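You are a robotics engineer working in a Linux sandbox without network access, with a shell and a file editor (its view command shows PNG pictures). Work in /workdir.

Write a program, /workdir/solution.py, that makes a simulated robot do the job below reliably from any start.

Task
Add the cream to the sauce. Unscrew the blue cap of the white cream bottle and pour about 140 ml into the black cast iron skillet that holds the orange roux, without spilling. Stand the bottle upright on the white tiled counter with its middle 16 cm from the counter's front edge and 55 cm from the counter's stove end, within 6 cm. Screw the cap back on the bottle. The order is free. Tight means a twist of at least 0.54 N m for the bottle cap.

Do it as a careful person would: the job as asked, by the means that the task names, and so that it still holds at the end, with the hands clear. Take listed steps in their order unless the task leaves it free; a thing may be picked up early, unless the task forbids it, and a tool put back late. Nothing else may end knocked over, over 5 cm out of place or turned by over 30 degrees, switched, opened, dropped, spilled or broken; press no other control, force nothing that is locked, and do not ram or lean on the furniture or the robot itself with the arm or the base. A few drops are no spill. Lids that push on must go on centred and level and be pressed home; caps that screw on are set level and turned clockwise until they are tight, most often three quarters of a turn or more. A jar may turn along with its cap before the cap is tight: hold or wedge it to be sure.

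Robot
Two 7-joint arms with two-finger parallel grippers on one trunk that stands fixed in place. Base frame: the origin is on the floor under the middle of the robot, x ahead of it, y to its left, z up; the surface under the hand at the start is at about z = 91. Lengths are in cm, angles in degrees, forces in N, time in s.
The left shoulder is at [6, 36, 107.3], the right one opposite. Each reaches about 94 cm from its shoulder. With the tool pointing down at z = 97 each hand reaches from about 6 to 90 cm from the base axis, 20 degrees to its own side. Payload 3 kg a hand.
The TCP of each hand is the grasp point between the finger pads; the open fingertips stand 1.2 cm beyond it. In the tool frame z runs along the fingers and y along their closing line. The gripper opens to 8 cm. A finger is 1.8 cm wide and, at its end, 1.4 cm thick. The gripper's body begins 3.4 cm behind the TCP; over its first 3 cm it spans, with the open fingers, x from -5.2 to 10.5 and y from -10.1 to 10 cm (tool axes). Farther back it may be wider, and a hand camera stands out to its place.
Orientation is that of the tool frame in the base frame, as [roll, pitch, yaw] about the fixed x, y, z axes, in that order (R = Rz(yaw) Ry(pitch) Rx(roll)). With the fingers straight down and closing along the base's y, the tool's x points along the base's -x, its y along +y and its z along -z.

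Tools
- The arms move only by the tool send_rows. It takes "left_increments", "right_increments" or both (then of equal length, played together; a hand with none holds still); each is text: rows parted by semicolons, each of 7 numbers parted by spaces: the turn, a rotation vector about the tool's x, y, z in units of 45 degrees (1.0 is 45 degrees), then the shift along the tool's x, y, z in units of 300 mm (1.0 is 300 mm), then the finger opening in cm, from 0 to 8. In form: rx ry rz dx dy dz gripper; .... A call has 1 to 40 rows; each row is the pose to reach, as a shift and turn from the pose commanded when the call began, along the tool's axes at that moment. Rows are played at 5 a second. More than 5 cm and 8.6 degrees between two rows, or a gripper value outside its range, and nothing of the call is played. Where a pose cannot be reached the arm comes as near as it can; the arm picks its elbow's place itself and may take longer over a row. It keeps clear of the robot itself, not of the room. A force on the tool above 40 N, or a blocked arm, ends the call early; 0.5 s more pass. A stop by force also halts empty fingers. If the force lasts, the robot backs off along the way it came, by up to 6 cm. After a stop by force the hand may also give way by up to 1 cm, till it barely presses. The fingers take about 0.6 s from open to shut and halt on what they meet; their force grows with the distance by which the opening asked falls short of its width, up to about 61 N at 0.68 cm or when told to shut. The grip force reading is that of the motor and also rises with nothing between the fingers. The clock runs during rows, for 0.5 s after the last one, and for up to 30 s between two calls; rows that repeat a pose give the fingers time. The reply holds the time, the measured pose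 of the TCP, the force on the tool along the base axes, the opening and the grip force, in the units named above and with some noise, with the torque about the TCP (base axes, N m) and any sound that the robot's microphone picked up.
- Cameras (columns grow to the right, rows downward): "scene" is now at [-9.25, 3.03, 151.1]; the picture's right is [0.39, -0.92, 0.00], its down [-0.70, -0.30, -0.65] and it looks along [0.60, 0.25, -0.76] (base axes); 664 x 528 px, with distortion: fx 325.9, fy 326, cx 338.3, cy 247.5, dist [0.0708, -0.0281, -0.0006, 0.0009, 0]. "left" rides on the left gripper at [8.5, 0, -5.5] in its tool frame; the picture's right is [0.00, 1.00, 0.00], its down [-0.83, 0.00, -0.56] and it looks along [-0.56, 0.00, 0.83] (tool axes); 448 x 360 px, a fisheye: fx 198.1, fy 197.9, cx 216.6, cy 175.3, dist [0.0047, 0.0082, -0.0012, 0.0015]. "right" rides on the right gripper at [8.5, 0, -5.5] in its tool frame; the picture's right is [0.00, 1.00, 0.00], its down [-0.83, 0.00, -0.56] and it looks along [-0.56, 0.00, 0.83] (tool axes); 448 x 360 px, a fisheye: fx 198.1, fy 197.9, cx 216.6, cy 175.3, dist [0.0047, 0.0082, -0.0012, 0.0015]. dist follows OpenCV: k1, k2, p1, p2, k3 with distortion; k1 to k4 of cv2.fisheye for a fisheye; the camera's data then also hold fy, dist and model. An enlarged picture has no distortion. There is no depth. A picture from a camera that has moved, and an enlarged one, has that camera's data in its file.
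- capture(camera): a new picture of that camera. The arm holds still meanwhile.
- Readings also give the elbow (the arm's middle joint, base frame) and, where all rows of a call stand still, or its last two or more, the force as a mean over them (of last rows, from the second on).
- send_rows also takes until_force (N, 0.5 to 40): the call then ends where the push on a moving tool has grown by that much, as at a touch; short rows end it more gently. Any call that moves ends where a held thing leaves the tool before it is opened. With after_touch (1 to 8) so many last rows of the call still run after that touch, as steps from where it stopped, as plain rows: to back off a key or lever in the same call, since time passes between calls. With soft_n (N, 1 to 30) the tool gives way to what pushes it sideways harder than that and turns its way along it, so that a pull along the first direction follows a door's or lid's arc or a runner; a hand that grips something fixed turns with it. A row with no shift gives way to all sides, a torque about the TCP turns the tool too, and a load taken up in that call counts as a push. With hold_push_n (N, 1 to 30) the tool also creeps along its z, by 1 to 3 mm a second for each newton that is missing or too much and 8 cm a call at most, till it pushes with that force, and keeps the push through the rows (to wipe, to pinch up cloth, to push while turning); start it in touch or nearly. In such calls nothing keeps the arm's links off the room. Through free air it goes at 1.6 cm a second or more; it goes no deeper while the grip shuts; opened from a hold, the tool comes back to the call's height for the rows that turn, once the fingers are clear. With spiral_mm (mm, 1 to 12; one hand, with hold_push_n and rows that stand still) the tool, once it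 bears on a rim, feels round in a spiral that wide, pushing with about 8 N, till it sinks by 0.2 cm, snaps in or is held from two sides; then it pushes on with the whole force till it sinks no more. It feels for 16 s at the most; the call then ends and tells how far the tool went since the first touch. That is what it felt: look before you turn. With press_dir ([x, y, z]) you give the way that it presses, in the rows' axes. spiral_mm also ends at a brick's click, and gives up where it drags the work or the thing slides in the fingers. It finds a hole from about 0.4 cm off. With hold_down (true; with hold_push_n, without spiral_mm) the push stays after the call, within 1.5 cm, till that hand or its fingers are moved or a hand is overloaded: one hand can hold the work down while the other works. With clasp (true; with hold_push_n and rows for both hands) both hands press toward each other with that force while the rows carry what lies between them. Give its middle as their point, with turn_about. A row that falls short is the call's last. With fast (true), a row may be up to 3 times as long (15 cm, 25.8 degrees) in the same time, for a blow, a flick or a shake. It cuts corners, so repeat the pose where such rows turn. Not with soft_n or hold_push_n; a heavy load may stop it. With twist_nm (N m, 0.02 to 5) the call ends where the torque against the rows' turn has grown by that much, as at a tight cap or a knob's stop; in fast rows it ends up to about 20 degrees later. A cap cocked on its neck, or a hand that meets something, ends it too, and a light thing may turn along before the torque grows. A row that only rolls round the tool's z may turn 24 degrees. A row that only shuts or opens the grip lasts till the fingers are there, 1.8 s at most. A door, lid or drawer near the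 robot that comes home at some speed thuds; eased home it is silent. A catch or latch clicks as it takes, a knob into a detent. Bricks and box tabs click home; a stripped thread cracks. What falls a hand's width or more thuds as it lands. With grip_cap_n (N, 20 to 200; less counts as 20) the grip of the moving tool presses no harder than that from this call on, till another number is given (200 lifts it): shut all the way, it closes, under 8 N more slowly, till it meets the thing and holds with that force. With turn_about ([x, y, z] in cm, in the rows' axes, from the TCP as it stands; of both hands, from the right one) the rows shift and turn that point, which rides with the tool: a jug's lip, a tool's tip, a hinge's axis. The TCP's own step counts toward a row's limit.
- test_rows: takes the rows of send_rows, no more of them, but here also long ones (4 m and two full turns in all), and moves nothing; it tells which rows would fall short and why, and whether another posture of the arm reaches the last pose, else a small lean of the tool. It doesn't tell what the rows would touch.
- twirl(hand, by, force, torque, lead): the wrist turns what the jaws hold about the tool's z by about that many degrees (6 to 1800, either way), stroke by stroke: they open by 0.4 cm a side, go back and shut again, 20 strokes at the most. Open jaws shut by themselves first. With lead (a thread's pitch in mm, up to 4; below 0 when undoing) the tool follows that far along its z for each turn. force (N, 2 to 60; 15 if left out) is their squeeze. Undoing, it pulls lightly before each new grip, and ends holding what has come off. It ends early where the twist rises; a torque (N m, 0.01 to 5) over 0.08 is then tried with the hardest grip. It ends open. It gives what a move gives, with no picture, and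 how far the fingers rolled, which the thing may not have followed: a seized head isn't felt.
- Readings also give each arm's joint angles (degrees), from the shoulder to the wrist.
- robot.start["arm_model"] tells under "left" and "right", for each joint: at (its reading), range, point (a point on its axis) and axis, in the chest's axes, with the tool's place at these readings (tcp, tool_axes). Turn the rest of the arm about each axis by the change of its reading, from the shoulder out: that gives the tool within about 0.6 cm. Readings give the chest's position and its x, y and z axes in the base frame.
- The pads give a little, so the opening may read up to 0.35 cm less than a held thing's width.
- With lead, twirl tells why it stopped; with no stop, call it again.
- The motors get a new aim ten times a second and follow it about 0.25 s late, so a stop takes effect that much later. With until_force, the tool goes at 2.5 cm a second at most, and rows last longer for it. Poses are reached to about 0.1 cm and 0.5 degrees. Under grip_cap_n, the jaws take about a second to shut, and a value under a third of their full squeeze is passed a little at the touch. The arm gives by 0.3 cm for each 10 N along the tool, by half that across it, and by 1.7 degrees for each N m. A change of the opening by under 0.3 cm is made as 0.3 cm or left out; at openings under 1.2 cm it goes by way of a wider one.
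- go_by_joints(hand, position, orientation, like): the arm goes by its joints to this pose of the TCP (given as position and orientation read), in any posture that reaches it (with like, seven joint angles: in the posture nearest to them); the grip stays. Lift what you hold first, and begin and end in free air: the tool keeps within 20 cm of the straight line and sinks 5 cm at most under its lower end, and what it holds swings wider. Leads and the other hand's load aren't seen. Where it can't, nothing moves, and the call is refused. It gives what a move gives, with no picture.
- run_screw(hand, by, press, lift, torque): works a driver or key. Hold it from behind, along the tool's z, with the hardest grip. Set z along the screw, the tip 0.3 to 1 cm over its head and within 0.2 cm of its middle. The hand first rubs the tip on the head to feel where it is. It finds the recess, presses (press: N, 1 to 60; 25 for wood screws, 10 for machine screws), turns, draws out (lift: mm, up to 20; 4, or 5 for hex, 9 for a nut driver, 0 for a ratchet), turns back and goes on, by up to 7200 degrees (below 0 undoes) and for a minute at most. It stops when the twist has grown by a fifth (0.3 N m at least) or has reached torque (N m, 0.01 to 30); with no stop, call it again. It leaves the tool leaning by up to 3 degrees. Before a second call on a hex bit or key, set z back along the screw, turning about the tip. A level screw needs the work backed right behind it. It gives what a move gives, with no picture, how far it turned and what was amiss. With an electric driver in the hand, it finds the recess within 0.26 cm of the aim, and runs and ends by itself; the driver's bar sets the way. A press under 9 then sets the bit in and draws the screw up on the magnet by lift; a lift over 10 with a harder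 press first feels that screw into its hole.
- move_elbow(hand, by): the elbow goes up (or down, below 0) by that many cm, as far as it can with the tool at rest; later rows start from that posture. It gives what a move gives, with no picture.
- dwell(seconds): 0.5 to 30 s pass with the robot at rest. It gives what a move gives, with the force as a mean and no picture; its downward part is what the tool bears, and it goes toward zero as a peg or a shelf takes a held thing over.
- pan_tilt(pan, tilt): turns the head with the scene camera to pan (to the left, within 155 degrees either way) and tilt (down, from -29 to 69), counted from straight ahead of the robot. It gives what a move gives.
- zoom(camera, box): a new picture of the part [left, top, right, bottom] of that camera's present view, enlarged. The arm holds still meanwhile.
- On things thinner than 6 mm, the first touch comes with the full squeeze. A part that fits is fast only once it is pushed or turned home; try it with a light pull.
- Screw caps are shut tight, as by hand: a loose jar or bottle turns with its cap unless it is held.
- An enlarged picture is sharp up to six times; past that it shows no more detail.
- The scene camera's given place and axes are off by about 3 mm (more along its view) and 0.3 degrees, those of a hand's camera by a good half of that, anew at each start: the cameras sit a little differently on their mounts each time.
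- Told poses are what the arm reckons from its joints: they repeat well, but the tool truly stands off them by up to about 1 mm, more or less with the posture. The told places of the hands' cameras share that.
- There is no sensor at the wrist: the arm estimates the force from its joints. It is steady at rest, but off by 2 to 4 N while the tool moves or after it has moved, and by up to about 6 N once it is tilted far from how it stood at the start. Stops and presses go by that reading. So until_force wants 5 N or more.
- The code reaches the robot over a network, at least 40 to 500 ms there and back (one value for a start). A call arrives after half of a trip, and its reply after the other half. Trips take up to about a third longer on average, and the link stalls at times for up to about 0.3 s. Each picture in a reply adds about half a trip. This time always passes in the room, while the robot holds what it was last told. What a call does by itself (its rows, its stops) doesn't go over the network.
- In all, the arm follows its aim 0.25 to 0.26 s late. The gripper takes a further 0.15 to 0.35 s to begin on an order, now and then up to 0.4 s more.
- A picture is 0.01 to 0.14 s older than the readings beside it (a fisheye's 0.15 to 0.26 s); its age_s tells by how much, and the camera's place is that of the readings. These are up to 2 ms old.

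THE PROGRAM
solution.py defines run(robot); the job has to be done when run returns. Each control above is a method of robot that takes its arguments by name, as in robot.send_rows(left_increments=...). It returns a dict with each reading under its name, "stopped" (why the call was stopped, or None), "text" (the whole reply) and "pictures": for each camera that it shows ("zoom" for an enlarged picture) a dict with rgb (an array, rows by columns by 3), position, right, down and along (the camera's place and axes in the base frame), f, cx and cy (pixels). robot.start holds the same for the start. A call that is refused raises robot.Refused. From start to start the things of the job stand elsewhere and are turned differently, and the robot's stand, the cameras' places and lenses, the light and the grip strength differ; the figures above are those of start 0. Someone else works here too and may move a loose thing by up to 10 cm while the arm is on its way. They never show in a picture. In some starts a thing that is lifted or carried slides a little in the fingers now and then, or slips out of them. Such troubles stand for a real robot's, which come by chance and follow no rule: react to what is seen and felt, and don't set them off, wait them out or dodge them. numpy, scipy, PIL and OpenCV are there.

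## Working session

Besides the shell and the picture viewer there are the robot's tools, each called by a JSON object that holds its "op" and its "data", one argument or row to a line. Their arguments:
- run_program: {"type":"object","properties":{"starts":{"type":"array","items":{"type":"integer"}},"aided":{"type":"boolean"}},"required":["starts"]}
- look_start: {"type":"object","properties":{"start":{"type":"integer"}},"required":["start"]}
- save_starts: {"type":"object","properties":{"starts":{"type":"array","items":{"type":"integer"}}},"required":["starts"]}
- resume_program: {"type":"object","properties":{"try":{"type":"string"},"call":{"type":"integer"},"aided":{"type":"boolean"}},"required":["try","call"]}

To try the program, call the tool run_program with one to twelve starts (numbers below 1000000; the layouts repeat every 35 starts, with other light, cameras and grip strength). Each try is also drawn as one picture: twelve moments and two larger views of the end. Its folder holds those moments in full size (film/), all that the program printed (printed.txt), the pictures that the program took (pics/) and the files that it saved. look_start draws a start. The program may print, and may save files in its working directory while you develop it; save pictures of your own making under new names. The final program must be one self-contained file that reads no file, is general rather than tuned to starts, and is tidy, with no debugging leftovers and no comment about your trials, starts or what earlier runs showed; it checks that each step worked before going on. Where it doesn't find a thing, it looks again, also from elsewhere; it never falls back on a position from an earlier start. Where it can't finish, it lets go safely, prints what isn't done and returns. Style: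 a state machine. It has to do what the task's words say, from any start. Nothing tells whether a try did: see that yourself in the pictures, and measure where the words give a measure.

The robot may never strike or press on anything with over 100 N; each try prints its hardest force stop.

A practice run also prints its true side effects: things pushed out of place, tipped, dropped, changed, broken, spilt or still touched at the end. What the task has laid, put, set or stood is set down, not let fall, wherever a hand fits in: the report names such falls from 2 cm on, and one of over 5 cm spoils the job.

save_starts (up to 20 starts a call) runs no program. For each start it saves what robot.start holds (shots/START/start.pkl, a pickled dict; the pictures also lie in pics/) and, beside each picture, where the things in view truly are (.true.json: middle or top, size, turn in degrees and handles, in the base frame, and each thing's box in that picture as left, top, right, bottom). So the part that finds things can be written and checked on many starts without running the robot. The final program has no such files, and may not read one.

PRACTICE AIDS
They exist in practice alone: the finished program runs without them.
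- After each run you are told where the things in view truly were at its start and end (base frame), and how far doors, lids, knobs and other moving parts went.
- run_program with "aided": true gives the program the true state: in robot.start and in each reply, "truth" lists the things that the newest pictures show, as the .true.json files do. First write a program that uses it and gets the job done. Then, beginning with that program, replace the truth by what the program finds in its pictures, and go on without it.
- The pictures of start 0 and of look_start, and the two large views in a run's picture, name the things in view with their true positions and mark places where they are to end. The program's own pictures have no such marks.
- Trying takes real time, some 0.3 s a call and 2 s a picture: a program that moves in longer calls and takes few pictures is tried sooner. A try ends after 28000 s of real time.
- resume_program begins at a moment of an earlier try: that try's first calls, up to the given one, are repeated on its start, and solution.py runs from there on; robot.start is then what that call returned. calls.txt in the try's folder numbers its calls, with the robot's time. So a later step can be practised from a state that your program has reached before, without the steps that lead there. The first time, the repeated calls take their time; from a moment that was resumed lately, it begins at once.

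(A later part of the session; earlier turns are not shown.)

```bash
cd /workdir; python3 - <<'P'
import glob
from PIL import Image, ImageDraw
sheet=Image.new('RGB',(4*420,3*300))
for i,d in enumerate(sorted(glob.glob('/workdir/runs/032_start*'))):
    im=Image.open(sorted(glob.glob(d+'/film/*'))[-1]).convert('RGB'); w,h=im.size
    im=im.crop((int(w*.27),int(h*.2),int(w*.93),int(h*.78))).resize((420,300))
    ImageDraw.Draw(im).text((4,4),d[-2:],fill=(0,255,0))
    sheet.paste(im,((i%4)*420,(i//4)*300))
sheet.save('/workdir/dev/ends032.png')
P
cmp solution.py runs/032_start70/solution.py && echo "solution.py is the tested one"; cp solution.py dev/final_032.py
grep -n -i -E "open\(|truth|DBG|pickle|imwrite|\.save|start [0-9]|trial|debug" solution.py; grep -n "#" solution.py; grep -n "print(" solution.py
```

```text
solution.py is the tested one
14:# The job
26:# The bottle; heights count from its foot
42:# Depths under the bottle's rim and the radii there: of the room for cream, and of its surface as seen from above
46:# The skillet
51:# The grippers
74:# ---------------------------------------------------------------- geometry
136:# ---------------------------------------------------------------- cameras
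210:# ---------------------------------------------------------------- finding things
329:    side_is_blue = unit(pic["position"] - middle) @ axis < 0.78  # from higher up it mirrors the bottle
443:# ---------------------------------------------------------------- the cream
460:# ---------------------------------------------------------------- the robot
587:# ---------------------------------------------------------------- the job
661:    # ---- places and poses
700:    # ---- moves
766:    # ---- looking
840:    # ---- states
925:        # The camera's mounting error turns with the hand, so two views from different sides reveal it.
945:            # Turning the cap has centred the hand on the neck, which will tell the left camera's error.
619:            print(f"Stopped: {reason}.")
631:            print(f"The step '{state.__name__}' was cut short: {reason}.")
643:        print(f"Poured about {self.poured:.0f} ml.")
647:                print(f"Not done: {what}.")
```

View /workdir/dev/ends032.png

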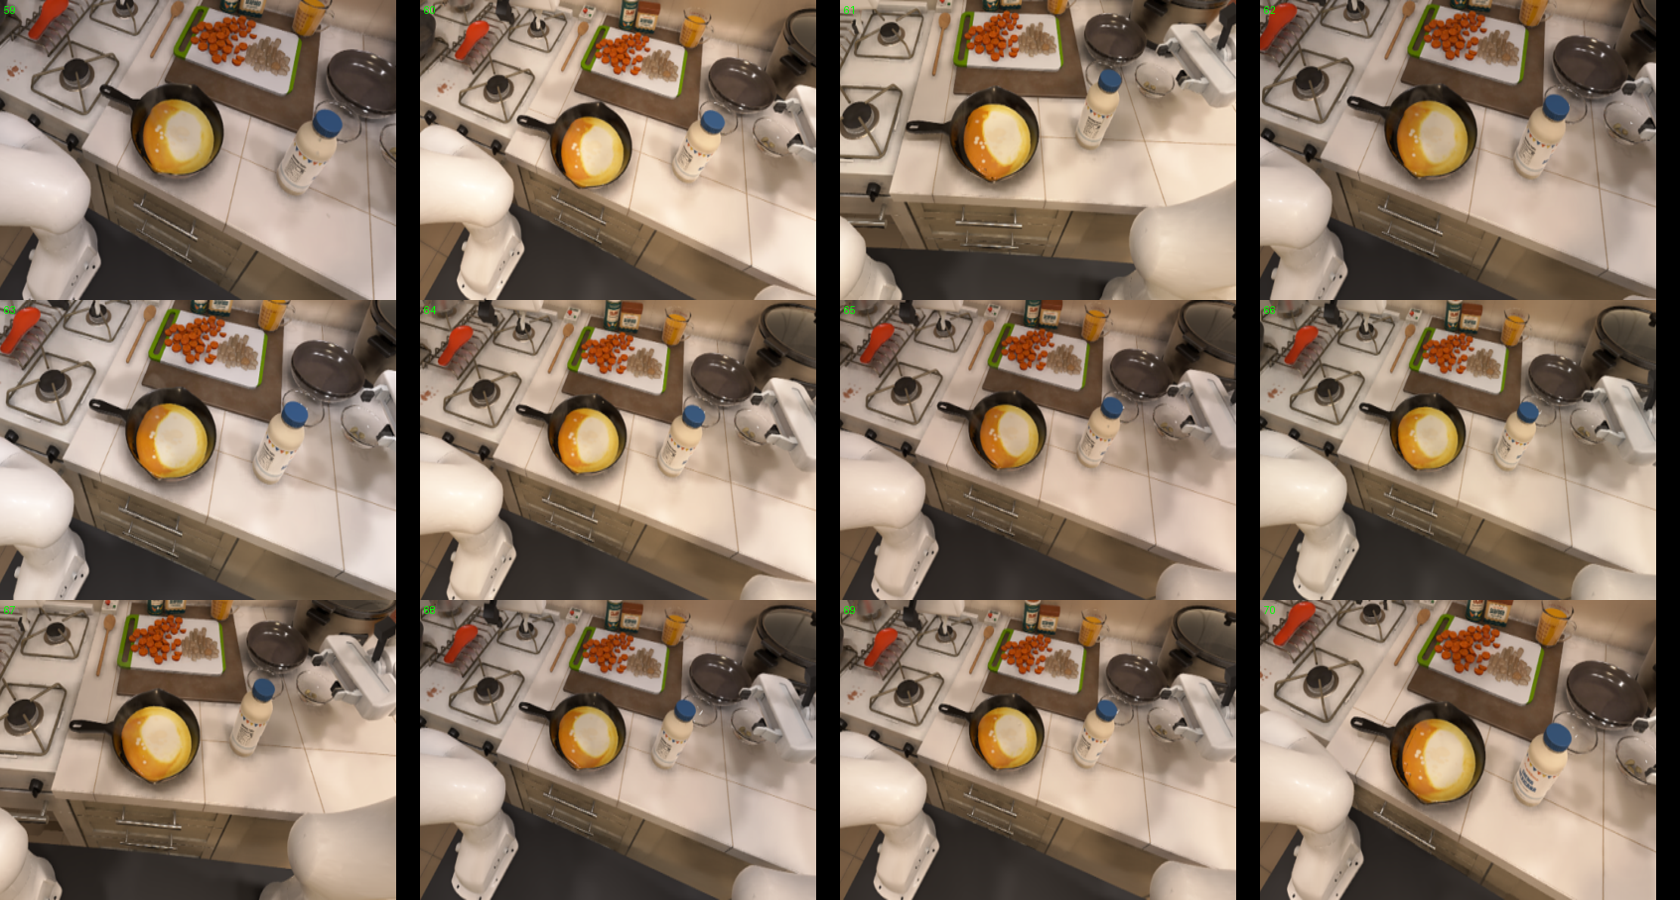

